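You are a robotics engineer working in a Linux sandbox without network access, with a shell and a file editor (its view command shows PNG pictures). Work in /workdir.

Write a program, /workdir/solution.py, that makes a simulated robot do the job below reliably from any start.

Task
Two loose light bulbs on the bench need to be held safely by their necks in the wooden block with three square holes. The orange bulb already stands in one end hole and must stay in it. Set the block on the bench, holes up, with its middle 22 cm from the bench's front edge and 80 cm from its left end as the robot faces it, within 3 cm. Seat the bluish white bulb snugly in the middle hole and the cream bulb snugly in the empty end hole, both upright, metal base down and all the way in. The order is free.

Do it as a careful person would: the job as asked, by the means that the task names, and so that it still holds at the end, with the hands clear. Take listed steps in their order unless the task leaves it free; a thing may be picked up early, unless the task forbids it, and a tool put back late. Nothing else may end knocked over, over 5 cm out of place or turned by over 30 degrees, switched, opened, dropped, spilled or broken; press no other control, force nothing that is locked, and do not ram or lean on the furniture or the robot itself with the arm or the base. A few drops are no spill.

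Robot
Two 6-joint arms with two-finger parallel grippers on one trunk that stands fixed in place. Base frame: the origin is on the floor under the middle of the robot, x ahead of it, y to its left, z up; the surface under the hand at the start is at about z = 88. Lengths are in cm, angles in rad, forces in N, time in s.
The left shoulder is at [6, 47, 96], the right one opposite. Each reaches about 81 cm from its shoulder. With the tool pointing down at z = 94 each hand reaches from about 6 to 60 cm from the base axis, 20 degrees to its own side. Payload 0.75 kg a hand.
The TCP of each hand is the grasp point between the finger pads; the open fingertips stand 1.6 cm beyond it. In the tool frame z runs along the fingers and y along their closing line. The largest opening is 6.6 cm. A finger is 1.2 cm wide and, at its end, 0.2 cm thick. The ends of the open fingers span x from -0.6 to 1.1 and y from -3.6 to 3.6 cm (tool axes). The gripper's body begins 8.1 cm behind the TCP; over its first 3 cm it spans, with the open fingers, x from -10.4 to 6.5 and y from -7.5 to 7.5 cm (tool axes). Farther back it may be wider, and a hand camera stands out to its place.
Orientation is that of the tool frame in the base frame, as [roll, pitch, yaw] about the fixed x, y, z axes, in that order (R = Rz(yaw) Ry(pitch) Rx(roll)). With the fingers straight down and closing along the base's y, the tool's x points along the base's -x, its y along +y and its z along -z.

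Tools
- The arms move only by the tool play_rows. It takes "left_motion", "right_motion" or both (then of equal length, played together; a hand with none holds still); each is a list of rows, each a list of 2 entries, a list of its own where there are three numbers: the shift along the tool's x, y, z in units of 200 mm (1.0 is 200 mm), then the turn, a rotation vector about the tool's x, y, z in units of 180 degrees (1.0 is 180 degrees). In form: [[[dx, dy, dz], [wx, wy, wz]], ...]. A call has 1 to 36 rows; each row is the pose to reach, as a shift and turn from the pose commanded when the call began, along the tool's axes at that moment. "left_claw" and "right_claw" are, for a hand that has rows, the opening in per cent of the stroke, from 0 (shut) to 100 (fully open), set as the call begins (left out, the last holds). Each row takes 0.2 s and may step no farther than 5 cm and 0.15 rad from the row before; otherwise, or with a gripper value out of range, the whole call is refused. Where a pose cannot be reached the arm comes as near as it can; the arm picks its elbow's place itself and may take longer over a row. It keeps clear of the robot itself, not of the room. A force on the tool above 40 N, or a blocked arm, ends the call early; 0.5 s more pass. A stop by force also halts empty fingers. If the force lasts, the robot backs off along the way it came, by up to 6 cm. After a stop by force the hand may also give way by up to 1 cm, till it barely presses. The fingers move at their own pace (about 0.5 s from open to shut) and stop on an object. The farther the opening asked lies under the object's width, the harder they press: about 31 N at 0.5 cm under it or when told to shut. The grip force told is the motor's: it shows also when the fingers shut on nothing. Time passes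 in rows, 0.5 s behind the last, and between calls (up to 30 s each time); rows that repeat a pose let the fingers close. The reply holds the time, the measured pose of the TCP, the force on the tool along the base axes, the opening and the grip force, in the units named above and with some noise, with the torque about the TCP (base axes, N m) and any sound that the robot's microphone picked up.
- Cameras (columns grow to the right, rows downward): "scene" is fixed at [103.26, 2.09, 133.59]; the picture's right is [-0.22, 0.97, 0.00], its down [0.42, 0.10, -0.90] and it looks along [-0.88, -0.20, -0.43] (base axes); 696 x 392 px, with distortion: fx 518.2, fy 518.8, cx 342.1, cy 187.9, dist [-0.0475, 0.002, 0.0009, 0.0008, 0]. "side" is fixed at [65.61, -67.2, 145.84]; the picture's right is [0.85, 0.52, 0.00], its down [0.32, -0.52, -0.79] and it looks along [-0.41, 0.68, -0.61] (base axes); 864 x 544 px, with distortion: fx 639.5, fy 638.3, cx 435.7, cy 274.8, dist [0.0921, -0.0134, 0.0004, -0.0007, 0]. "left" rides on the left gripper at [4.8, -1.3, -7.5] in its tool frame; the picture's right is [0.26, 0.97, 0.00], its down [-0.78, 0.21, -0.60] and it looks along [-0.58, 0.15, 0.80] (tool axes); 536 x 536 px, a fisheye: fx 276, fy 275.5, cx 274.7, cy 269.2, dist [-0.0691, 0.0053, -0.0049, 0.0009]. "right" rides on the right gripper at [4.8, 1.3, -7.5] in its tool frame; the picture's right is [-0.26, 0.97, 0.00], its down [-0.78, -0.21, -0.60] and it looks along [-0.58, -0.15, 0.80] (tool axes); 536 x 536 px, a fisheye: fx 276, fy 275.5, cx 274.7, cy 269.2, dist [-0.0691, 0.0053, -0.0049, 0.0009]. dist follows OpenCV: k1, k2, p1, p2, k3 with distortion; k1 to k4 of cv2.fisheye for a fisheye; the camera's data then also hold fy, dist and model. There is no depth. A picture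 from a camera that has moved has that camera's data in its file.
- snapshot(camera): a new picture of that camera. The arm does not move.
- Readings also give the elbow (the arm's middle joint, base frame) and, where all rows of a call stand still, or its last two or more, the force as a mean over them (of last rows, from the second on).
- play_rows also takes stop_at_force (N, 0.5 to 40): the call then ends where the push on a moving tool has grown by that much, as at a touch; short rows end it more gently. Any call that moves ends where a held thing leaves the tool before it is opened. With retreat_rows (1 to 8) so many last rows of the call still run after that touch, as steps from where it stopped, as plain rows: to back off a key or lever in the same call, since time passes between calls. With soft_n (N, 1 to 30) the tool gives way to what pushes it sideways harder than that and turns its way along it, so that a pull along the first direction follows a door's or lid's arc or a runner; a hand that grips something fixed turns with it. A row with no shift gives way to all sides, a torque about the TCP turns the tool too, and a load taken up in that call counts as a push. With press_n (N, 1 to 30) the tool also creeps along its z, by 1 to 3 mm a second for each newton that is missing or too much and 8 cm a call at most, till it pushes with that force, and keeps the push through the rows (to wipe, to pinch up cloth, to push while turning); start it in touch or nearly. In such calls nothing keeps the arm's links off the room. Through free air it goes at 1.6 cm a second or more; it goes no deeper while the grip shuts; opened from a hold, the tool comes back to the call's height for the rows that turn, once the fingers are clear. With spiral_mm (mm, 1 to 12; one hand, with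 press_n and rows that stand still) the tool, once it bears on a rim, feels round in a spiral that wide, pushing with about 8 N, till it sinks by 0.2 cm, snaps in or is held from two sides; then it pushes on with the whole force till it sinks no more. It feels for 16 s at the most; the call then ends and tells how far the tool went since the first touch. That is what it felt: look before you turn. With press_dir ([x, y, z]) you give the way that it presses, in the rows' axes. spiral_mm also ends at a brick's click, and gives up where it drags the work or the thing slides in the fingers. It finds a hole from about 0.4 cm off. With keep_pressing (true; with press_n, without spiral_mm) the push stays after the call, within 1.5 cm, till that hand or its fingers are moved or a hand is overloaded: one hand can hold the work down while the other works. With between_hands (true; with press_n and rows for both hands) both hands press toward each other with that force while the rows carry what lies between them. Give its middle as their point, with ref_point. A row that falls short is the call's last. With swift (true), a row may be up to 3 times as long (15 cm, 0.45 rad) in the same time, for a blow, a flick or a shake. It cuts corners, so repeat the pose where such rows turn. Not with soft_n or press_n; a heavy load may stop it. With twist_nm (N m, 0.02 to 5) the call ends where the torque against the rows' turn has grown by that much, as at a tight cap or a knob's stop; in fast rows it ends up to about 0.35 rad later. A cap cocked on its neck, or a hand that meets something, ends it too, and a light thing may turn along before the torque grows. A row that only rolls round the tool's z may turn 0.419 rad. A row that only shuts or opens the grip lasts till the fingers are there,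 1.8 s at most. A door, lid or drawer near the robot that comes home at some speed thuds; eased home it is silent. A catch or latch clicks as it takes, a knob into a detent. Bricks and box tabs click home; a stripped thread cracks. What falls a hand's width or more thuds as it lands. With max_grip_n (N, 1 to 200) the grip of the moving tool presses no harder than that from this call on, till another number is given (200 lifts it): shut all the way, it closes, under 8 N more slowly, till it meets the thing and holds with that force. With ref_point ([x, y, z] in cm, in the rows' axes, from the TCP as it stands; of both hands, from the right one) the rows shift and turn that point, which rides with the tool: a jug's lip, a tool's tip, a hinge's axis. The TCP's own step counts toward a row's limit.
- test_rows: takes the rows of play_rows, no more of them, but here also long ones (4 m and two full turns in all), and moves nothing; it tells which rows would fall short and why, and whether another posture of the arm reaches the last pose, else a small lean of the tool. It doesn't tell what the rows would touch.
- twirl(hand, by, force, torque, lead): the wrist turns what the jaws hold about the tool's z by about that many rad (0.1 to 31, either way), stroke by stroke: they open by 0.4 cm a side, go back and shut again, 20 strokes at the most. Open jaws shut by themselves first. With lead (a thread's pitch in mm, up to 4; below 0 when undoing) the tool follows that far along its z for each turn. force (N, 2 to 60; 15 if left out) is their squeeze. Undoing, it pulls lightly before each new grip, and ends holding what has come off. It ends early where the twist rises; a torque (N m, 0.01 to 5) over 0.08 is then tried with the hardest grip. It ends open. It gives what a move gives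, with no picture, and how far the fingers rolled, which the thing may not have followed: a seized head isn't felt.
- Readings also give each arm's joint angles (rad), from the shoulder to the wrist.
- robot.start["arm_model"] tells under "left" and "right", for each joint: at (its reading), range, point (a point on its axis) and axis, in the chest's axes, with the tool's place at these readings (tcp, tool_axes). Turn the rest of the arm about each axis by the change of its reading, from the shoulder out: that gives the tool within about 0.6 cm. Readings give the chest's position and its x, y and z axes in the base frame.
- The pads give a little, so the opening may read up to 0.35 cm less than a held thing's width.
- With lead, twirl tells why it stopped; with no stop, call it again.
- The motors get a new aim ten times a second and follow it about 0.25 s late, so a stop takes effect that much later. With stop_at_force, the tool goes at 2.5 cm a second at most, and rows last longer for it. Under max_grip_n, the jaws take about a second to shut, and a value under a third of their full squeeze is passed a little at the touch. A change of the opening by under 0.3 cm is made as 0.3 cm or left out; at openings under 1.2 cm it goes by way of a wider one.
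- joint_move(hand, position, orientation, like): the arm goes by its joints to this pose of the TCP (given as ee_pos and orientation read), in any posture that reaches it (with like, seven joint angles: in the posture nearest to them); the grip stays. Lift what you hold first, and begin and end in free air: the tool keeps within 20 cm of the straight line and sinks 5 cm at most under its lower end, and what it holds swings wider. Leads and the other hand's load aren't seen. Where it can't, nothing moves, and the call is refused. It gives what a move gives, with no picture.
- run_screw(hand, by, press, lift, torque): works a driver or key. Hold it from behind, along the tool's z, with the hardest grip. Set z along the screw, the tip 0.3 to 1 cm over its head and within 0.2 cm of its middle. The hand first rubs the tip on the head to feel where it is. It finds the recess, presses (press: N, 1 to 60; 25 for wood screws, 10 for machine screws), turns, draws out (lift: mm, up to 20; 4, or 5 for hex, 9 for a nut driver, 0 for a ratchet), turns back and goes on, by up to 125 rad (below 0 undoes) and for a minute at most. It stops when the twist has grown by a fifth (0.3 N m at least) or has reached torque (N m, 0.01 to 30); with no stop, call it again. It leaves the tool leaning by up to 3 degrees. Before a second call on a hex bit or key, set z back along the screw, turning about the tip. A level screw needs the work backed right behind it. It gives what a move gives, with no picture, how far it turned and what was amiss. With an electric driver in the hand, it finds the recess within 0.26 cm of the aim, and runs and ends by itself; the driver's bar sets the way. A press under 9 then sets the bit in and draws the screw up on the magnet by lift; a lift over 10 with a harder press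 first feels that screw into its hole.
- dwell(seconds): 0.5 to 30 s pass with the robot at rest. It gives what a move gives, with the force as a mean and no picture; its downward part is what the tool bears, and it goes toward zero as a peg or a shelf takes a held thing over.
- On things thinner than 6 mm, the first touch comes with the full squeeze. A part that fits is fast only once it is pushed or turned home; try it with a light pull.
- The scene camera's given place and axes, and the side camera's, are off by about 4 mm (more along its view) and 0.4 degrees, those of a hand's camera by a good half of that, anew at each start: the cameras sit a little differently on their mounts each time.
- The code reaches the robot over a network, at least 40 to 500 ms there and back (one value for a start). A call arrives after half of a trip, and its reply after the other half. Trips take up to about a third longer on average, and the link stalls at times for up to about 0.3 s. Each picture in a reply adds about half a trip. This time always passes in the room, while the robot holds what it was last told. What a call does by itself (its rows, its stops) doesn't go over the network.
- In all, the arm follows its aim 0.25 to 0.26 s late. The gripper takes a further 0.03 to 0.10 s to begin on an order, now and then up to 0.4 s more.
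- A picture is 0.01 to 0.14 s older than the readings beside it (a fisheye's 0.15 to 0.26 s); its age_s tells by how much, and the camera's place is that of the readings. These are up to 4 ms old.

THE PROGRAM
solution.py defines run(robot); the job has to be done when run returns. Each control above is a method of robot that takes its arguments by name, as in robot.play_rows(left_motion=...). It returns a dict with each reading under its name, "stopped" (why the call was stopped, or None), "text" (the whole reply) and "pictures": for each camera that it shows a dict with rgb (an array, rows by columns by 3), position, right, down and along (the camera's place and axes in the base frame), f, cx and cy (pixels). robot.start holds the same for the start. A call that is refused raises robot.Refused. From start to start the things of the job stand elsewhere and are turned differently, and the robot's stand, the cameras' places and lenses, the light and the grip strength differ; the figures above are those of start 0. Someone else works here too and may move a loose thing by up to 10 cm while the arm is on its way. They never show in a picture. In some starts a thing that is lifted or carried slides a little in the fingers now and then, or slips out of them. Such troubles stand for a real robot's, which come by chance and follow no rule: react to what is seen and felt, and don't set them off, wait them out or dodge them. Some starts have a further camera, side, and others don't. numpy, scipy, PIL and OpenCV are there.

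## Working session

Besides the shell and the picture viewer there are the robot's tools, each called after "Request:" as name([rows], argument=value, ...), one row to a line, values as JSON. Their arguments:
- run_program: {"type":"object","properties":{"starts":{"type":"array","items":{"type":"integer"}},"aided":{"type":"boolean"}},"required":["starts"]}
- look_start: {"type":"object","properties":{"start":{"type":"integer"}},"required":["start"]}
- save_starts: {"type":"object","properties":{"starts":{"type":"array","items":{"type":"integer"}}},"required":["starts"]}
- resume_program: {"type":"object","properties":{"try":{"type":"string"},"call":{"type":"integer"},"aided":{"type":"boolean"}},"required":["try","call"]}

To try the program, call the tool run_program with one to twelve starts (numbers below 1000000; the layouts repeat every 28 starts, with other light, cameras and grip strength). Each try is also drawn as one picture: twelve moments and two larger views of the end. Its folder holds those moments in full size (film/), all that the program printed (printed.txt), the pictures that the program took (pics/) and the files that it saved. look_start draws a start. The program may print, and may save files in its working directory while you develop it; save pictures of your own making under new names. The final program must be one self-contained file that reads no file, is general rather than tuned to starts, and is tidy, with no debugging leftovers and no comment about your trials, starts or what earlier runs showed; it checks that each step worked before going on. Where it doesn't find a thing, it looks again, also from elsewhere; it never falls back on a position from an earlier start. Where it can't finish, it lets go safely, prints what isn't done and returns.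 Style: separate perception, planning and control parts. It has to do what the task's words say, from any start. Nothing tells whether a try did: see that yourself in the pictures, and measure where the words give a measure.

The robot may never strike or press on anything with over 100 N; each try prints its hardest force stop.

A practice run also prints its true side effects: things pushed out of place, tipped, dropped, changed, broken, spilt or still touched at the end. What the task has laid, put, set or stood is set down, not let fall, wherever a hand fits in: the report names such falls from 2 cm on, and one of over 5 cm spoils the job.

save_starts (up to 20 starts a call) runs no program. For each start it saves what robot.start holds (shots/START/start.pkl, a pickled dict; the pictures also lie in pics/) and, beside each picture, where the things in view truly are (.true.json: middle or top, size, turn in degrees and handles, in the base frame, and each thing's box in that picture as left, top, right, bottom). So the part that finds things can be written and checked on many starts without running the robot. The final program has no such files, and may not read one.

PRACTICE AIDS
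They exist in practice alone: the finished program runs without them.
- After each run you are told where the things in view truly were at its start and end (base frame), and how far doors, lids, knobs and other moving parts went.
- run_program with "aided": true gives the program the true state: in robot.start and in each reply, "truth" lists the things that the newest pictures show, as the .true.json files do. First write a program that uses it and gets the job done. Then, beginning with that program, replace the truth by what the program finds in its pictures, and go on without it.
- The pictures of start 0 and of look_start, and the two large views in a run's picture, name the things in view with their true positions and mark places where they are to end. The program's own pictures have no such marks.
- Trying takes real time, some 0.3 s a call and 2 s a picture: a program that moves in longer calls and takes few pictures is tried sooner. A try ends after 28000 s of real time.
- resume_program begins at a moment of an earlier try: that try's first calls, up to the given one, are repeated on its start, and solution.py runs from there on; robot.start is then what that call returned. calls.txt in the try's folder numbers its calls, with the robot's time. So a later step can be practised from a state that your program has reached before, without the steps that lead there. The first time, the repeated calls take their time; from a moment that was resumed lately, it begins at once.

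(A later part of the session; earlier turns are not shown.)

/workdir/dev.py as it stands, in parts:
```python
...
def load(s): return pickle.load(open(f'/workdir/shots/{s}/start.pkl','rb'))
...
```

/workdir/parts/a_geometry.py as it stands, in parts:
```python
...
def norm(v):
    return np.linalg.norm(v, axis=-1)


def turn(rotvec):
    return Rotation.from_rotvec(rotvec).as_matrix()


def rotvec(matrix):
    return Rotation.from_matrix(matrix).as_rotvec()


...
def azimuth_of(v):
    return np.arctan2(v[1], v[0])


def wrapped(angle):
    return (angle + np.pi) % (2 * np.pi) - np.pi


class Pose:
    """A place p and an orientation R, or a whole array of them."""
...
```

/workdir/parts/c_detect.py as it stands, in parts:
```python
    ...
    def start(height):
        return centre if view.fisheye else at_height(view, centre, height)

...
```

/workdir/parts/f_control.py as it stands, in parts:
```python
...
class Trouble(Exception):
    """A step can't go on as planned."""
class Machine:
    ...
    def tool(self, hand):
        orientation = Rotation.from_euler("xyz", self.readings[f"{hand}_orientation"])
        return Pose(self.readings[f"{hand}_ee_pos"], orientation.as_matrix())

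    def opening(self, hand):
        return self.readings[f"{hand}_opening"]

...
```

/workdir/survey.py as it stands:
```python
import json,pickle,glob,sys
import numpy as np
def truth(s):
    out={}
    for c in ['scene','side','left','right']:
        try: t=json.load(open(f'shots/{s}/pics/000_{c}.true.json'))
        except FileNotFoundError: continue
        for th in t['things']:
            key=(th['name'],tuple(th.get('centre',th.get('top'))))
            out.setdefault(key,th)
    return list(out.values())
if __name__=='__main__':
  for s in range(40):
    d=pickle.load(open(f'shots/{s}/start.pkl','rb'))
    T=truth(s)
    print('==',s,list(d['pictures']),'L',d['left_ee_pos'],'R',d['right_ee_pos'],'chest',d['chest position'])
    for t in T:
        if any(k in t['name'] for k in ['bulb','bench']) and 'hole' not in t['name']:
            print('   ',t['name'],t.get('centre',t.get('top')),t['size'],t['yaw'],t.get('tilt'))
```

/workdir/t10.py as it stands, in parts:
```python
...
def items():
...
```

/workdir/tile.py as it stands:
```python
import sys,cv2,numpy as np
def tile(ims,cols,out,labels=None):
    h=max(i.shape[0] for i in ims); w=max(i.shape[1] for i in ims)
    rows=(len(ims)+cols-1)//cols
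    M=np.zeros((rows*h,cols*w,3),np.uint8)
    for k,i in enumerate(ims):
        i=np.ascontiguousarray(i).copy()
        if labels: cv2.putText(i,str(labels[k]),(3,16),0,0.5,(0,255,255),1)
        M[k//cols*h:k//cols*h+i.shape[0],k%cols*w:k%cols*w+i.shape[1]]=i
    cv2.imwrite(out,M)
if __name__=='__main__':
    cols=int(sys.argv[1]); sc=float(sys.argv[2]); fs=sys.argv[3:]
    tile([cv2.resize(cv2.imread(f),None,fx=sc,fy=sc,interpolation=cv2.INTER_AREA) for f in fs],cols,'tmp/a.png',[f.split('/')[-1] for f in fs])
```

```bash
cd /workdir; cat parts/f_control.py parts/g_job.py; cat dev.py
```

```text
# ======================================================================================
# Control
# ======================================================================================

FAST, CARRY, SLOW = 2.6, 1.6, 0.7  # cm a row
ROWS_PER_CALL = 22
BULB_GRIP_N, BLOCK_GRIP_N = 15, 25
GRIP_WIDTHS = {"block": (5.5, 6.35), **dict.fromkeys(HOLE_OF, (4.9, 6.0))}


class Trouble(Exception):
    """A step can't go on as planned."""


class Machine:
    """The robot's calls, in terms of the tool's poses as the motors read them."""

    def __init__(self, robot):
        self.robot = robot
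        self.readings = dict(robot.start)
        pictures = self.readings["pictures"]
        self.fixed_cameras = [camera for camera in pictures if camera not in HANDS]
        self.mount_errors = {hand: mount_error_of(pictures[hand], self.tool(hand)) for hand in HANDS}

    def tool(self, hand):
        orientation = Rotation.from_euler("xyz", self.readings[f"{hand}_orientation"])
        return Pose(self.readings[f"{hand}_ee_pos"], orientation.as_matrix())

    def opening(self, hand):
        return self.readings[f"{hand}_opening"]

    def view(self, camera, reply=None):
        picture = (reply or self.robot.snapshot(camera=camera))["pictures"][camera]
        if camera in HANDS:
            return View(picture, self.tool(camera), self.opening(camera), self.mount_errors[camera])
        return View(picture)

    def play(self, hand, poses, **options):
        """Go through an array of poses, and return why that was stopped, if it was."""
        steps = self.tool(hand).inverse() @ poses
        rows = np.stack([steps.p / 20, rotvec(steps.R) / np.pi], 1).tolist()
        try:
            reply = self.robot.play_rows(**{f"{hand}_motion": rows + rows[-1:]}, **options)
        except self.robot.Refused as refusal:
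            raise Trouble(f"a move was refused: {refusal}") from refusal
        self.readings.update(reply)
        return reply["stopped"]

    def follow(self, hand, waypoints, speed, corrections=1):
        """Move through the waypoints. The soft joints rest a little off, which corrections make up for."""
        poses = along_path([self.tool(hand), *waypoints], speed, 0.05 + 0.03 * speed)[1:]
        opening, stops = self.opening(hand), 0
        while len(poses.p):
            stopped = self.play(hand, poses[:ROWS_PER_CALL])
            if self.opening(hand) < opening - 1:
                raise Trouble("the held thing slipped out")
            stops += bool(stopped)
            if stops > (0 if speed <= SLOW else 2):
                raise Trouble(f"a move was stopped: {stopped}")
            here = self.tool(hand)
            misses = [norm((poses[k] - here) * [1, 1, 1, 15, 15, 15]) for k in range(min(ROWS_PER_CALL, len(poses.p)))]
            poses = poses[np.argmin(misses) if stopped else ROWS_PER_CALL:]
            if len(poses.p):
                lead_in = along_path([here, poses[0]], 1.5 * speed, 0.14)[1:]
                poses = joined([lead_in, poses[1:]])
        for _ in range(corrections):
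            miss = waypoints[-1] - self.tool(hand)
            if norm(miss[:3]) > 0.08 or norm(miss[3:]) > 0.7 * DEG:
                self.follow(hand, waypoints[-1:], speed, 0)

    def set_jaws(self, hand, percent, force):
        self.play(hand, stacked([self.tool(hand)] * 5), max_grip_n=force, **{f"{hand}_claw": percent})


# ======================================================================================
# The job
# ======================================================================================

MOST_ROUNDS = 40
SEARCH_SPOTS = {"left": [(42, 12), (42, -8), (36, 30), (55, 10)], "right": [(42, -22), (46, -4), (36, -40), (56, -25)]}


class Job:
    """Looks, plans, takes the plan's first step, and so on till nothing is left to do."""

    def __init__(self, robot):
        self.machine = Machine(robot)
        self.world = World()
        start = robot.start
        chest = Pose(start["chest position"], np.transpose(start["chest axes"]))
        self.arms = {hand: Arm(start["arm_model"][hand], chest) for hand in HANDS}
        self.parked = set()
        self.planned_for = {}
        self.goal = None

    # ---- moving and looking ----

    def tool(self, hand):
        return self.world.true_tool(hand, self.machine.tool(hand))

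    def move(self, hand, waypoints, speed, corrections=1):
        self.parked.discard(hand)
        try:
            self.machine.follow(hand, [self.world.told_tool(hand, pose) for pose in waypoints], speed, corrections)
        finally:
            if self.world.grip and self.world.grip.hand == hand:
                self.world.carry(self.machine.tool(hand))

    def route(self, hand, end):
        grip = self.world.grip if self.world.grip and self.world.grip.hand == hand else None
        things = without(self.world.things, grip and grip.name)
        waypoints = plan_route(self.arms[hand], self.tool(hand), end, things, grip and grip.in_hand)
        if waypoints is None:
            raise Trouble("there is no free way for the arm")
        return waypoints[1:]

    def travel(self, hand, end):
        """Take the empty hand anywhere, with the other one out of its way."""
        self.park(next(other for other in HANDS if other != hand))
        self.move(hand, self.route(hand, end), FAST)

    def park(self, hand):
        if hand not in self.parked:
            self.move(hand, self.route(hand, parking_pose(self.arms[hand])), FAST, corrections=0)
            self.parked.add(hand)

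    def look(self, camera):
        return self.world.update(self.machine.view(camera), camera)

    def look_at(self, hand, point, distance=16, tilt=25 * DEG):
        pose = look_pose(self.arms[hand], np.asarray(point, float), distance, tilt)
        if pose is None:
            return None
        self.travel(hand, pose)
        return self.machine.view(hand)

    def watch(self, hand, *needed, slack=1.5):
        """Look with the hand, and make sure that the things are still where the plan has them."""
        seen = self.look(hand)
        if not seen >= set(needed):
            seen |= self.look(hand)
        held = self.world.grip and self.world.grip.name
        self.world.missing |= set(needed) - seen - {held}
        if self.world.missing or not seen >= set(needed):
            raise Trouble(f"not seen where expected: {', '.join(self.world.missing | set(needed) - seen)}")
        moved = [name for name, pose in without(self.planned_for, held).items()
                 if norm((self.world.things[name] - pose)[:3]) > slack or norm(self.world.things[name].z - pose.z) > 0.35
                 or name == "block" and abs(wrapped(self.world.things[name].yaw - pose.yaw)) > 8 * DEG]
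        if moved:
            raise Trouble(f"elsewhere than planned for: {', '.join(moved)}")

    def close_in(self, hand, aim, needed, tolerance):
        """Move and look by turns, till the tool is at the pose that aim gives for the things as seen."""
        for _ in range(4):
            self.move(hand, [aim()], SLOW, corrections=2)
            self.watch(hand, *needed)
            miss = aim() - self.tool(hand)
            if norm(miss[:3]) < tolerance and norm(miss[3:]) < 3 * DEG:
                return
        if norm(miss[:3]) > 2.5 * tolerance:
            raise Trouble("the hand doesn't get to its aim")

    # ---- finding the things and the goal ----

    def find_missing(self):
        """Look with the fixed cameras, then with the hands from place to place, till all is found."""
        for hand in HANDS if self.world.missing else ():
            self.park(hand)
        for camera in self.machine.fixed_cameras:
            if self.world.missing:
                self.look(camera)
        last_seen = [(min(HANDS, key=lambda hand: norm(self.arms[hand].shoulder - pose.p)), pose.p[:2])
                     for name, pose in self.world.things.items() if name in self.world.missing]
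        sweep = [(hand, spots[k]) for k in range(4) for hand, spots in SEARCH_SPOTS.items()]
        for hand, spot in last_seen + sweep:
            view = self.world.missing and self.look_at(hand, [*spot, BENCH_Z + 4], distance=22)
            if view:
                self.world.update(view, hand)
        if self.world.missing:
            raise Trouble(f"not found: {', '.join(self.world.missing)}")

    def measure_edge(self, name, places):
        """Find an edge of the bench from high up at one of the places, then measure it from close by."""
        for x, y in places:
            for distance, span in ((24, 24), (7, 5)):
                view = self.look_at("left", [x, y, BENCH_Z], distance, 15 * DEG)
                edge = None
                if view:
                    self.world.aim(view, "left")
                    edge = find_bench_edge(view, name, (x - span, x + span), (y - span, y + span) if name == "corner" else (y, y + 0.1))
                if edge is None:
                    break
                x, y, _ = edge.p
            else:
                return edge
        raise Trouble(f"the bench's {name} is not found")

    def find_goal(self):
        """Check the left hand against the things that it can see, and measure the bench with it."""
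        nearest = min((self.world.things[name].p for name in HOLE_OF), key=lambda p: norm(p - self.arms["left"].shoulder))
        for distance in (22, 13):
            view = self.look_at("left", nearest, distance, 35 * DEG)
            if view:
                self.world.update(view, "left")
        front = self.measure_edge("front", [(30, 15), (36, 5), (26, 25)])
        corner = self.measure_edge("corner", [(front.p[0], y) for y in (85, 70, 100)])
        self.goal = goal_of(front, corner)

    # ---- the steps ----

    def take(self, step):
        """Grip the step's thing, steering by the hand's camera."""
        hand, name = step.hand, step.name
        planned = self.world.things[name]

        def aim(distance):
            now = self.world.things[name]
            tool = now @ planned.inverse() @ step.take if name == "block" else step.take.shifted(now.p - planned.p)
            return tool.backed(distance)

        self.travel(hand, hovering(aim(BACK_OFF)))
        self.watch(hand, name, slack=1.0)
        self.move(hand, [aim(BACK_OFF)], CARRY)
        self.watch(hand, name)
        self.close_in(hand, partial(aim, 3.8), [name], 0.22)
        self.move(hand, [aim(1.8)], SLOW)
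        self.move(hand, [aim(0)], SLOW)
        self.machine.set_jaws(hand, 0, BLOCK_GRIP_N if name == "block" else BULB_GRIP_N)
        in_hand = self.tool(hand).inverse() @ self.world.things[name]
        self.world.grip = Grip(hand, name, in_hand if name == "block" else in_hand.shifted([0, -in_hand.p[1], 0]))
        if not self.holding():
            raise Trouble(f"the grip missed: {name}")

    def holding(self):
        least, most = GRIP_WIDTHS[self.world.grip.name]
        return least < self.machine.opening(self.world.grip.hand) < most

    def let_go(self):
        hand, self.world.grip = self.world.grip.hand, None
        self.machine.set_jaws(hand, 100, BLOCK_GRIP_N)
        self.world.settle()
        self.move(hand, [self.tool(hand).backed(BACK_OFF)], SLOW, corrections=0)
        return self.look(hand)

    def lift_bulb(self, step):
        self.take(step)
        self.watch(step.hand, step.name)
        self.move(step.hand, [self.tool(step.hand).shifted(1.2 * UP)], SLOW)
        self.watch(step.hand, step.name)

    def put_bulb(self, step):
        """Carry the held bulb over its place, line it up, lower it till it stands, and let go."""
        hand, name, place = step.hand, step.name, step.path[-1]
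        seat = is_seated({**self.world.things, name: place}, name)
        needed, depth = ([name, "block"], BLOCK_HEIGHT - PLATE) if seat else ([name], 0)

        def target():
            return Pose(seated_bulb(self.world.things["block"], name).p, place.R) if seat else place

        def aim(height):
            return target().shifted(height * UP) @ self.world.grip.in_hand.inverse()

        def foot_offset():
            return foot_of(self.world.things[name]) - foot_of(target())

        for leg in in_legs([self.tool(hand), *self.route(hand, aim(depth + 1.3))]):
            self.move(hand, leg, CARRY)
            self.watch(hand, name)
        self.close_in(hand, partial(aim, depth + 0.6), needed, 0.15 if seat else 0.4)
        if seat:
            for height in (depth, depth - 0.8):
                self.move(hand, [aim(height)], SLOW)
            self.watch(hand, *needed)
            if foot_offset()[2] > depth - 0.3 or norm(foot_offset()[:2]) > 0.7:
                self.move(hand, [aim(depth + 1.3)], SLOW)
                raise Trouble("the bulb's base didn't enter the hole")
        self.move(hand, [aim(0.5)], SLOW)
        for _ in range(3):
            self.move(hand, [aim(-0.15 if seat else -0.35)], SLOW, corrections=0)
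            self.watch(hand, *needed)
            if foot_offset()[2] < 0.15:
                break
        if foot_offset()[2] > 0.6 or self.world.things[name].lean > 7 * DEG:
            self.move(hand, [aim(depth + 1.3)], SLOW)
            raise Trouble("the bulb doesn't stand upright on its base")
        if name not in self.let_go():
            self.world.missing.add(name)

    def drag_block(self, step):
        """Slide the block along the bench by one of its collars."""
        self.take(step)
        hand, hold = step.hand, self.world.grip.in_hand.inverse()
        self.planned_for = {name: pose for name, pose in self.world.things.items()
                            if name != "block" and not is_seated(self.world.things, name)}
        for leg in in_legs([self.world.things["block"], *step.path]):
            self.move(hand, [block @ hold for block in leg], 1.5 * SLOW)
            self.watch(hand)
            if not self.holding():
                raise Trouble("the block slipped out")
        miss = step.path[-1].p - self.world.things["block"].p
        if 0.3 < norm(miss) < 3:
            self.move(hand, [self.tool(hand).shifted(miss)], SLOW)
        if "block" not in self.let_go():
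            self.world.missing.add("block")

    def recover(self):
        """After trouble: keep a bulb that is still held, and else draw the open hand back."""
        grip = self.world.grip
        if grip and (grip.name == "block" or not self.holding()):
            self.world.missing.add(grip.name)
            self.let_go()
        for hand in HANDS if not self.world.grip else ():
            if hand_gap(self.tool(hand), balls_of(self.world.things)) < 1.0:
                self.move(hand, [self.tool(hand).backed(BACK_OFF / 2)], SLOW, corrections=0)

    # ---- the whole ----

    def check_result(self):
        """Look the block over from close by, clear the hands, and look once more."""
        block = self.world.things["block"].p
        unseen = set(THINGS)
        for hand in sorted(HANDS, key=lambda hand: (hand in self.parked, norm(self.arms[hand].shoulder - block))):
            view = unseen and self.look_at(hand, block + 4 * UP, 20, 35 * DEG)
            if view:
                unseen -= self.world.update(view, hand)
        for hand in HANDS:
            self.park(hand)
        for camera in self.machine.fixed_cameras:
            unseen -= self.look(camera)
        self.world.missing |= unseen
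        return not self.world.missing and not undone(self.world.things, self.goal)

    def next_round(self):
        """Do the next thing that is due; True once all is done."""
        self.find_missing()
        if self.goal is None:
            self.find_goal()
            return False
        grip = self.world.grip
        if not grip and not undone(self.world.things, self.goal):
            return self.check_result()
        self.planned_for = dict(self.world.things)
        steps = Planner(self.arms, self.goal).plan(self.world.things, grip)
        if not steps:
            raise Trouble("there is no way to reach the things")
        if grip:
            self.put_bulb(steps[0])
        elif steps[0].name == "block":
            self.drag_block(steps[0])
        else:
            self.lift_bulb(steps[0])
        if not self.world.grip:
            self.look(self.machine.fixed_cameras[0])
        return False

    def run(self):
        for camera in self.machine.fixed_cameras:
            self.world.update(self.machine.view(camera, self.machine.robot.start), camera)
        for _ in range(MOST_ROUNDS):
            try:
                if self.next_round():
                    print("Done: the bulbs are seated and the block is at its place.")
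                    return
            except Trouble as trouble:
                print(f"Planning anew: {trouble}.")
                with suppress(Trouble):
                    self.recover()
        print("Not done.")


def run(robot):
    Job(robot).run()
import pickle,json,glob,sys,os,time
exec(''.join(open(f).read() for f in sorted(glob.glob('/workdir/parts/[a-z]_*.py'))))
from survey import truth
from tile import tile
def load(s): return pickle.load(open(f'/workdir/shots/{s}/start.pkl','rb'))
NAMES={'warm white bulb':'cream','daylight bulb':'bluish','amber bulb':'orange'}
def true_things(T):
    out={}
    for t in T:
        if t['name']=='bulb holding block': out['block']=on_bench(*t['centre'][:2],t['yaw']*DEG)
        elif t['name']=='repair bench top': out['corner']=on_bench(t['top'][0]-38,t['top'][1]+90)
        elif t['name'] in NAMES and t.get('tilt',0)<8: out[NAMES[t['name']]]=Pose(np.array(t['centre'])+[0,0,GLOBE_HEIGHT-5.3])
    return out
def start_things(s):
    T=true_things(truth(s%28+28) if s%28<12 else []); T.update(true_things(truth(s%28))); return T
def mkview(r,c,m=np.zeros(3)):
    tool=Pose(r[c+'_ee_pos'],Rotation.from_euler('xyz',r[c+'_orientation']).as_matrix()) if c in HANDS else None
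    v=View(r['pictures'][c],tool,r.get(c+'_opening',6.6),m); v.rgb=r['pictures'][c]['rgb']; return v
def draw(v,things,sc=1.0):
    im=cv2.resize(np.ascontiguousarray(v.rgb[:,:,::-1]),None,fx=sc,fy=sc,interpolation=cv2.INTER_CUBIC)
    cs,_=cv2.findContours(cv2.resize(v.free,None,fx=sc,fy=sc).astype(np.uint8),cv2.RETR_LIST,cv2.CHAIN_APPROX_NONE); cv2.drawContours(im,cs,-1,(255,0,255),1)
    for n in things:
        o=visible_outline(v,n,things)
        for u,k in zip(v.project(o.points),o.kinds): cv2.circle(im,tuple(((u+.5)*sc).astype(int)),1,[(0,0,255),(0,255,0),(255,0,0),(0,255,255)][k],-1)
    return im
```

```bash
cd /workdir; ls; ls runs; ls runs/009_start2; cat survey.py | head -30; python3 - <<'E'
import pickle
L=pickle.load(open('runs/009_start2/log.pkl','rb'))
for tag,r in L[:3]: print(tag,[k for k in r])
print(L[1][1]['truth'][:6])
print([r['text'] for t,r in L if 'pictures' in r and r['pictures']][1][:600])
E
```

```text
calib0.py
common.py
dev.py
explib.py
geo1.py
geo2.py
geo3.py
mont.py
parts
pics
runs
shots
solution.py
start0
survey.py
t1.py
t10.py
t11.py
t12.py
t13.py
t14.py
t15.py
t16.py
t2.py
t3.py
t4.py
t5.py
t6.py
t7.py
t8.py
t9.py
tile.py
tmp
003_start15
004_start0
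005_start0
006_start0
007_start0
008_start1
008_start20
008_start23
008_start4
009_start2
009_start3
calls.txt
film
film.png
log.pkl
pics
printed.txt
solution.py
import json,pickle,glob,sys
import numpy as np
def truth(s):
    out={}
    for c in ['scene','side','left','right']:
        try: t=json.load(open(f'shots/{s}/pics/000_{c}.true.json'))
        except FileNotFoundError: continue
        for th in t['things']:
            key=(th['name'],tuple(th.get('centre',th.get('top'))))
            out.setdefault(key,th)
    return list(out.values())
if __name__=='__main__':
  for s in range(40):
    d=pickle.load(open(f'shots/{s}/start.pkl','rb'))
    T=truth(s)
    print('==',s,list(d['pictures']),'L',d['left_ee_pos'],'R',d['right_ee_pos'],'chest',d['chest position'])
    for t in T:
        if any(k in t['name'] for k in ['bulb','bench']) and 'hole' not in t['name']:
            print('   ',t['name'],t.get('centre',t.get('top')),t['size'],t['yaw'],t.get('tilt'))
start ['stopped', 'text', 'time_s', 'left_ee_pos', 'left_orientation', 'left_force', 'left_moment', 'left_opening', 'left_grasp_force', 'left_joint angles', 'left_elbow', 'right_ee_pos', 'right_orientation', 'right_force', 'right_moment', 'right_opening', 'right_grasp_force', 'right_joint angles', 'right_elbow', 'chest position', 'chest axes', 'truth', 'pictures', 'arm_model']
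move ['stopped', 'text', 'time_s', 'left_ee_pos', 'left_orientation', 'left_force', 'left_moment', 'left_opening', 'left_grasp_force', 'left_joint angles', 'left_elbow', 'right_ee_pos', 'right_orientation', 'right_force', 'right_moment', 'right_opening', 'right_grasp_force', 'right_joint angles', 'right_elbow', 'chest position', 'chest axes', 'truth', 'pictures', 'arm_model', 'left hand out of reach, approached as far as the arm can', "left joints allow a turn about the tool's z of"]
move ['stopped', 'text', 'time_s', 'left_ee_pos', 'left_orientation', 'left_force', 'left_moment', 'left_opening', 'left_grasp_force', 'left_joint angles', 'left_elbow', 'right_ee_pos', 'right_orientation', 'right_force', 'right_moment', 'right_opening', 'right_grasp_force', 'right_joint angles', 'right_elbow', 'chest position', 'chest axes', 'truth', 'pictures', 'arm_model', 'left hand out of reach, approached as far as the arm can', "left joints allow a turn about the tool's z of", "right joints allow a turn about the tool's z of"]
[{'name': 'bulb holding block', 'centre': [57.5, -14.2, 89.4], 'size': [24.0, 6.0, 2.8], 'yaw': 90.0, 'tilt': 0, 'foot_top_z': [88.0, 90.8]}, {'name': 'repair bench top', 'top': [68.0, -10.0, 88.0], 'size': [172.0, 70.0], 'yaw': -90.0}, {'name': 'daylight bulb', 'centre': [45.9, 3.5, 93.3], 'size': [5.6, 5.6, 10.6], 'yaw': -44.0, 'tilt': 0, 'foot_top_z': [88.0, 98.6]}, {'name': 'middle bulb block hole', 'top': [57.5, -14.2, 88.5], 'size': [3.1, 3.1], 'yaw': 90.0}, {'name': 'warm white bulb', 'centre': [43.2, -31.7, 93.3], 'size': [5.6, 5.6, 10.6], 'yaw': 21.0, 'tilt': 0, 'foot_top_z': [88.0, 98.6]}, {'name': 'right bulb block hole', 'top': [57.5, -22.2, 88.5], 'size': [3.1, 3.1], 'yaw': 90.0}]
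taken
```

```bash
cd /workdir; ls runs/009_start2/pics | head -8; head -5 runs/009_start2/calls.txt | cut -c1-200; cat runs/009_start2/pics/$(ls runs/009_start2/pics | grep json | tail -1) | head -c 900; df -h /workdir | tail -1; cat tile.py
```

```text
000_left.json
000_left.png
000_right.json
000_right.png
000_scene.json
000_scene.png
000_side.json
000_side.png
1 1.5 s play_rows
2 2.8 s play_rows
3 8.2 s play_rows
4 8.4 s snapshot
5 10.7 s play_rows
{"position": [50.06, -20.63, 96.29], "right": [-0.966, 0.1863, 0.1789], "down": [0.2197, 0.2282, 0.9485], "along": [0.1359, 0.9556, -0.2614], "f": 276.0, "cx": 274.7, "cy": 269.2, "fy": 275.5, "dist": [-0.0691, 0.0053, -0.0049, 0.0009], "model": "fisheye", "age_s": 0.228}/dev/vda        252G  1.9G   80G   3% /
import sys,cv2,numpy as np
def tile(ims,cols,out,labels=None):
    h=max(i.shape[0] for i in ims); w=max(i.shape[1] for i in ims)
    rows=(len(ims)+cols-1)//cols
    M=np.zeros((rows*h,cols*w,3),np.uint8)
    for k,i in enumerate(ims):
        i=np.ascontiguousarray(i).copy()
        if labels: cv2.putText(i,str(labels[k]),(3,16),0,0.5,(0,255,255),1)
        M[k//cols*h:k//cols*h+i.shape[0],k%cols*w:k%cols*w+i.shape[1]]=i
    cv2.imwrite(out,M)
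if __name__=='__main__':
    cols=int(sys.argv[1]); sc=float(sys.argv[2]); fs=sys.argv[3:]
    tile([cv2.resize(cv2.imread(f),None,fx=sc,fy=sc,interpolation=cv2.INTER_AREA) for f in fs],cols,'tmp/a.png',[f.split('/')[-1] for f in fs])
```

```bash
cd /workdir; cat > parts/zz_debug.py <<'E'


# ---------------- development only ----------------
import pickle, time, traceback
_T = {'warm white bulb': 'cream', 'daylight bulb': 'bluish', 'amber bulb': 'orange', 'bulb holding block': 'block'}
class Recorder:
    def __init__(self, robot):
        self.r, self.Refused, self.start = robot, robot.Refused, robot.start
        self.log = [('start', {}, self.pack(robot.start))]
        self.truth = robot.start.get('truth'); self.t = robot.start.get('time_s', 0); self.n = 0; self.pics = 0
    def pack(self, reply):
        out = dict(reply)
        out['pictures'] = {c: {**p, 'rgb': cv2.imencode('.png', np.asarray(p['rgb'], np.uint8))[1]} for c, p in reply.get('pictures', {}).items()}
        return out
    def __getattr__(self, name):
        def call(**kw):
            reply = getattr(self.r, name)(**kw)
            self.n += 1; self.pics += name == 'snapshot'
            self.log.append((name, kw, self.pack(reply)))
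            if name == 'snapshot': self.truth = reply.get('truth')
            self.t = reply.get('time_s', self.t)
            if reply.get('stopped'): dbg('   STOPPED', reply['stopped'])
            if 'heard' in reply.get('text', ''): dbg('   HEARD', [l for l in reply['text'].split('\n') if 'heard' in l])
            if 'out of reach' in reply.get('text', ''): dbg('   REACH', [l[:150] for l in reply['text'].split('\n') if 'out of reach' in l])
            return reply
        return call
_S = {}
def dbg(*a):
    r = _S.get('rec')
    print(f'[{r.n:3d} {r.t:5.0f}]' if r else '', *a, file=_S['out'], flush=True)
def _f(v, n=1): return '[' + ' '.join(f'{x:.{n}f}' for x in np.ravel(v)) + ']'
def _pose(p): return f'{_f(p.p)} az{azimuth_of(p.z)/DEG:.0f} tilt{np.arccos(-p.z[2])/DEG:.0f}'
def _state(world, seen=()):
    T = {_T[t['name']]: t for t in _S['rec'].truth or [] if t['name'] in _T}
    out = []
    for n, p in world.things.items():
        if n not in seen and n not in world.missing: continue
        c = p.p + [0, 0, 1.4] if n == 'block' else p.p - (GLOBE_HEIGHT - 5.3) * p.z
        s = f"{n[:2]}{'?' if n in world.missing else ''}{_f(c)}" + (f'y{p.yaw/DEG:.0f}' if n == 'block' else f'l{p.lean/DEG:.0f}' if p.lean > 0.01 else '')
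        if n in T: s += f"e{_f(c - T[n]['centre'])}" + (f"{wrapped(2*(p.yaw-T[n]['yaw']*DEG))/2/DEG:+.0f}" if n == 'block' else f"L{T[n]['tilt']}" if T[n].get('tilt') else '')
        out.append(s)
    return ' '.join(out)
def _wrap(cls, name, before=None, after=None):
    f = getattr(cls, name)
    def g(self, *a, **k):
        if before: before(self, *a, **k)
        t = time.process_time()
        r = f(self, *a, **k)
        if after: after(self, r, time.process_time() - t, *a, **k)
        return r
    setattr(cls, name, g)
def _upd(self, seen, dt, view, camera):
    extra = f' sh{_f(self.shift[camera])} tw{_f(rotvec(self.twist[camera])/DEG)}' if camera in HANDS else ''
    if self.grip and self.grip.name != 'block': extra += f' inhand{_f(self.grip.in_hand.p,2)} ax{_f(self.grip.in_hand.z,2)}'
    dbg(f'  look {camera} {dt:.1f}s', _state(self, seen), extra)
_wrap(World, 'update', after=_upd)
_wrap(Planner, 'plan', after=lambda self, steps, dt, *a: dbg(f'PLAN {dt:.1f}s', ' | '.join(f'{s.hand} {s.name} c{s.cost:.1f} take {_pose(s.take) if s.take else None} to {_f(s.path[-1].p)}' for s in steps or [])))
_wrap(Machine, 'follow', after=lambda self, r, dt, hand, w, speed, corrections=1: corrections and dbg(f'   moved {hand} {_pose(self.tool(hand))} miss{_f((w[-1]-self.tool(hand))[:3],2)} F{_f(self.readings[hand+"_force"],0)}'))
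_wrap(Machine, 'set_jaws', after=lambda self, r, dt, hand, *a: dbg(f'   jaws {hand} {self.opening(hand)} F{_f(self.readings[hand+"_force"],0)}'))
for _n in [n for n, v in vars(Job).items() if callable(v) and n in ('take', 'lift_bulb', 'put_bulb', 'drag_block', 'let_go', 'recover', 'check_result', 'find_goal', 'give_up')]:
    _wrap(Job, _n, before=lambda self, *a, _n=_n, **k: dbg(_n.upper()))
_wrap(Job, 'measure_edge', after=lambda self, e, dt, name, *a: dbg(' edge', name, _f(e.p), f'{e.yaw/DEG:.1f}'))
_wrap(Job, 'find_goal', after=lambda self, e, dt: dbg('GOAL', _f(self.goal.p), f'{self.goal.yaw/DEG:.1f}'))
_init = Trouble.__init__
Trouble.__init__ = lambda self, *a: (dbg('TROUBLE', *a), _init(self, *a))[1]
def run(robot):
    _S['out'] = open('log.txt', 'w') if not getattr(robot, 'replay', False) else __import__('sys').stdout
    _S['rec'] = rec = Recorder(robot)
    try:
        _S['job'] = job = Job(rec)
        dbg('mount', {h: _f(m, 2) for h, m in job.machine.mount_errors.items()})
        job.run()
    except Exception:
        dbg(traceback.format_exc()); print(traceback.format_exc()[-600:])
    finally:
        dbg('END pics', rec.pics)
        if not getattr(robot, 'replay', False): pickle.dump(rec.log, open('log.pkl', 'wb'))
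E
cat > build.sh <<'E'
#!/bin/sh
cd /workdir
if [ "$1" = final ]; then cat parts/[a-z]_*.py > solution.py; else cat parts/[a-z]_*.py parts/zz_debug.py > solution.py; fi
python3 -c "import ast;ast.parse(open('/workdir/solution.py').read())" && wc -l solution.py
E
chmod +x build.sh; ./build.sh
cat > fake.py <<'E'
# smoke test: kinematic fake robot that always shows the start pictures
import sys
exec(open('/workdir/solution.py').read())
import pickle
class Fake:
    replay=True
    class Refused(Exception): pass
    def __init__(s,n):
        s.start=pickle.load(open(f'/workdir/shots/{n}/start.pkl','rb')); s.state={k:v for k,v in s.start.items() if k!='pictures'}; s.k=0
    def snapshot(s,camera):
        s.k+=1
        if s.k>4: raise RuntimeError('enough')
        return {'pictures':{camera:s.start['pictures'][camera]},'stopped':None,'text':''}
    def play_rows(s,**kw):
        for h in HANDS:
            if h+'_motion' in kw:
                r=np.array(kw[h+'_motion']); assert len(r)<=36
                d=np.diff(np.concatenate([np.zeros((1,2,3)),r]),axis=0); assert norm(d[:,0]).max()*20<5 and norm(d[:,1]).max()*np.pi<0.16,(norm(d[:,1]).max()*np.pi)
                p=Pose(s.state[h+'_ee_pos'],Rotation.from_euler('xyz',s.state[h+'_orientation']).as_matrix())@Pose(r[-1,0]*20,turn(r[-1,1]*np.pi))
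                s.state[h+'_ee_pos']=p.p; s.state[h+'_orientation']=Rotation.from_matrix(p.R).as_euler('xyz')
        return {**s.state,'pictures':{},'stopped':None,'text':''}
run(Fake(int(sys.argv[1])))
E
python3 fake.py 0 2>&1 | cut -c1-220 | tail -40
```

```text
1739 solution.py
[  5     0]   look left 6.3s cr?[37.5 -27.8 93.3] bl[39.9 -0.3 93.3]  sh[0.0 -0.2 -0.2] tw[3.0 1.2 1.0]
[  6     0]    moved left [26.3 20.1 111.4] az-43 tilt16 miss[-0.00 -0.00 0.00] F[0 -1 2]
[  8     0]    moved left [22.2 16.7 104.3] az-51 tilt16 miss[0.00 0.00 0.00] F[0 -1 2]
[  9     0]  edge front [23.5 14.9 88.0] 4.8
[ 11     0]    moved left [20.9 79.5 111.4] az76 tilt16 miss[0.00 -0.00 0.00] F[0 -1 2]
[ 11     0] Traceback (most recent call last):
  File "<string>", line 1734, in run
  File "<string>", line 1651, in run
  File "<string>", line 1627, in next_round
  File "<string>", line 1710, in g
  File "<string>", line 1710, in g
  File "<string>", line 1496, in find_goal
  File "<string>", line 1710, in g
  File "<string>", line 1476, in measure_edge
  File "<string>", line 1425, in look_at
  File "<string>", line 1323, in view
  File "<string>", line 1679, in call
  File "/workdir/fake.py", line 12, in snapshot
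    if s.k>4: raise RuntimeError('enough')
              ^^^^^^^^^^^^^^^^^^^^^^^^^^^^
RuntimeError: enough

ent call last):
  File "<string>", line 1734, in run
  File "<string>", line 1651, in run
  File "<string>", line 1627, in next_round
  File "<string>", line 1710, in g
  File "<string>", line 1710, in g
  File "<string>", line 1496, in find_goal
  File "<string>", line 1710, in g
  File "<string>", line 1476, in measure_edge
  File "<string>", line 1425, in look_at
  File "<string>", line 1323, in view
  File "<string>", line 1679, in call
  File "/workdir/fake.py", line 12, in snapshot
    if s.k>4: raise RuntimeError('enough')
              ^^^^^^^^^^^^^^^^^^^^^^^^^^^^
RuntimeError: enough

[ 11     0] END pics 4
```

Request:
run_program(starts=[0], aided=true)

```text
start 0: the program ran to its end; ended at 343 s after 208 calls; force stops 0; side effects: none; picture: runs/010_start0/film.png
truly, at the start (base frame, cm): bulb holding block middle [52.4, -17.2, 89.4], turned 90.0 degrees; repair bench top top [63.0, -15.0, 88.0], turned -90.0 degrees; daylight bulb middle [39.7, -0.8, 93.3], turned -15.0 degrees; middle bulb block hole top [52.4, -17.2, 88.5], turned 90.0 degrees; warm white bulb middle [37.6, -27.9, 93.3], turned -86.0 degrees; right bulb block hole top [52.4, -25.2, 88.5], turned 90.0 degrees; amber bulb middle [52.4, -9.2, 93.8], turned 90.0 degrees; cable lug middle [60.0, -22.7, 88.6], turned 99.0 degrees; cartridge fuse middle [59.0, 3.7, 89.0], turned 78.0 degrees; cartridge fuse middle [60.0, -6.3, 89.0], turned 98.0 degrees; battery drawer middle [41.9, -15.0, 75.7], slid to 0.0 (shut 0.0, open 36.0); cable lug middle [64.5, -21.5, 88.6], turned 92.0 degrees; voltage test pen middle [58.5, 20.0, 88.8], turned -90.0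 degrees; voltage test pen switch middle [58.5, 24.9, 89.9], turned to -20.0 degrees (shut -20.0, open 20.0); sleeved wire splice middle [62.5, -47.0, 88.3], turned 85.0 degrees; cable lug middle [69.0, -20.3, 88.6], turned 85.0 degrees
truly, at the end (base frame, cm): bulb holding block middle [46.9, -4.5, 89.4], turned 91.0 degrees; repair bench top top [63.0, -15.0, 88.0], turned -90.0 degrees; daylight bulb middle [47.0, -4.5, 93.8], turned 150.0 degrees; middle bulb block hole top [46.9, -4.5, 88.5], turned 91.0 degrees; warm white bulb middle [47.0, -12.7, 93.8], turned -83.0 degrees; right bulb block hole top [47.1, -12.5, 88.5], turned 91.0 degrees; penlight cell middle [40.0, 51.0, 88.6], turned 170.0 degrees; remote battery bay spring contact middle [41.6, 58.0, 90.8], slid to -0.0 (shut 0.0, open 0.8); guest room remote middle [44.0, 58.0, 89.2], turned -90.0 degrees; guest room smoke alarm test key middle [58.5, 45.0, 91.1], slid to -0.0 (shut 0.0, open 0.3); guest room remote power key middle [50.8, 58.0, 89.9], slid to -0.0 (shut 0.0, open 0.3); smoke alarm battery bay spring contact middle [63.2, 42.5, 92.1], slid to -0.0 (shut 0.0, open 0.6); remote tester switch middle [47.2, 67.5, 91.9], turned to -20.0 degrees (shut -20.0, open 20.0); guest room smoke alarm middle [62.0, 45.0, 89.9], turned -90.0 degrees; sponge middle [36.0, 69.5, 89.6]; voltage test pen switch middle [58.5, 24.9, 89.9], turned to -20.0 degrees (shut -20.0, open 20.0)
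truly, parts that move: battery drawer slides from 0 (shut) to 360 (open) mm: 0 at the start, 0 to 0 on the way, 0 at the end; voltage test pen switch turns from -20 (shut) to 20 (open) degrees: -20 at the start, -20 to -20 on the way, -20 at the end; fuse tester switch turns from -20 (shut) to 20 (open) degrees: -20 at the start, -20 to -20 on the way, -20 at the end; hand tool drawer slides from 0 (shut) to 360 (open) mm: 0 at the start, 0 to 0 on the way, 0 at the end; remote battery bay spring contact slides from 0 (shut) to 8 (open) mm: -0 at the start, -0 to -0 on the way, -0 at the end; guest room smoke alarm test key slides from 0 (shut) to 3 (open) mm: -0 at the start, -0 to -0 on the way, -0 at the end; guest room remote power key slides from 0 (shut) to 3 (open) mm: -0 at the start, -0 to -0 on the way, -0 at the end; smoke alarm battery bay spring contact slides from 0 (shut) to 6 (open) mm: -0 at the start, -0 to -0 on the way, -0 at the end
 0.11 0.30] F[8 6 -4]
[181   296]   look right 0.1s bl[46.9 -4.1 89.4]y90e[-0.0 0.4 0.0]-1 cr[47.0 -12.2 96.4]e[-0.1 0.5 -0.1]L1  sh[0.2 0.1 -0.3] tw[-1.5 1.2 -0.8] inhand[0.35 0.09 -0.42] ax[-0.58 -0.00 -0.81]
[184   300]    moved right [47.0 -11.8 99.5] az57 tilt37 miss[0.07 0.05 -0.09] F[5 1 -5]
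[185   300]   look right 0.3s bl[46.9 -4.1 89.4]y90e[-0.0 0.4 0.0]-1 cr[46.9 -12.1 96.8]e[-0.1 0.6 -0.1]L1  sh[0.2 0.1 -0.4] tw[-1.5 1.2 -0.8] inhand[0.36 0.09 -0.42] ax[-0.58 0.00 -0.81]
[187   303]    moved right [47.1 -11.7 99.4] az57 tilt37 miss[-0.04 -0.07 -0.50] F[6 5 1]
[189   306]    moved right [47.0 -11.8 98.2] az57 tilt37 miss[0.06 0.07 -0.13] F[-2 -1 5]
[190   306]   look right 0.2s bl[46.8 -4.1 89.4]y91e[-0.1 0.4 0.0]-0 cr[46.8 -12.1 95.4]e[-0.1 0.5 -0.1]L1  sh[0.3 0.1 -0.3] tw[-1.5 1.2 -0.8] inhand[0.40 0.10 -0.39] ax[-0.59 -0.00 -0.81]
[192   309]    moved right [47.1 -11.8 97.0] az58 tilt37 miss[-0.06 -0.00 0.11] F[2 2 6]
[194   310]   look right 0.3s bl[46.8 -4.1 89.4]y91e[-0.1 0.4 0.0]-0 cr[46.9 -12.3 93.9]e[-0.1 0.6 -0.1]L2  sh[0.3 0.1 -0.3] tw[-1.4 1.4 -0.8] inhand[0.48 0.12 -0.67] ax[-0.59 -0.00 -0.81]
[194   310] LET_GO
[195   313]    jaws right 6.57 F[-3 -3 2]
[197   316]   look right 0.2s bl[46.9 -4.1 89.4]y91e[-0.0 0.4 0.0]-0 cr[46.9 -12.1 93.8]e[-0.1 0.6 -0.0]  sh[0.2 0.2 -0.3] tw[-1.7 1.7 -0.8]
[198   316]   look scene 0.4s bl[46.8 -4.1 89.4]y91e[-0.1 0.4 0.0]-0 bl[46.8 -4.1 93.8]e[-0.2 0.4 -0.0] cr[46.8 -12.1 93.8]e[-0.2 0.6 -0.0] or[46.7 3.9 93.8]e[-0.2 0.4 -0.0] 
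[198   316] CHECK_RESULT
[200   320]    moved right [38.4 -12.6 108.7] az44 tilt37 miss[0.22 -0.01 -0.09] F[9 11 5]
[201   320]   look right 6.2s bl[46.7 -4.0 89.4]y91e[-0.2 0.5 0.0]-0 bl[46.7 -4.0 93.8]e[-0.3 0.5 -0.0] cr[46.8 -12.0 93.8]e[-0.2 0.7 -0.0]  sh[0.4 -0.1 -0.4] tw[-1.0 2.4 -0.7]
[204   336]    moved left [39.5 4.6 108.6] az-52 tilt36 miss[0.06 0.27 -0.05] F[-9 8 -3]
[205   336]   look left 1.2s bl[46.8 -4.1 89.4]y93e[-0.1 0.4 0.0]+2 bl[46.8 -4.1 93.8]e[-0.2 0.4 -0.0] cr[47.2 -12.0 93.8]e[0.2 0.7 -0.0] or[46.4 3.8 93.8]e[-0.5 0.3 -0.0]  sh[-0.2 0.3 -0.1] tw[0.7 1.2 1.9]
[207   342]   look scene 0.6s bl[46.7 -4.1 89.4]y91e[-0.2 0.4 0.0]+0 bl[46.7 -4.1 93.8]e[-0.3 0.4 -0.0] cr[46.9 -12.0 93.8]e[-0.1 0.7 -0.0] or[46.6 3.8 93.8] 
[208   342]   look side 0.8s bl[46.7 -4.1 89.4]y91e[-0.2 0.4 0.0]-0 bl[46.7 -4.1 93.8]e[-0.3 0.4 -0.0] cr[46.8 -11.9 93.8]e[-0.2 0.8 -0.0] or[46.6 3.7 93.8] 
Done: the bulbs are seated and the block is at its place.
[208   342] END pics 59
```

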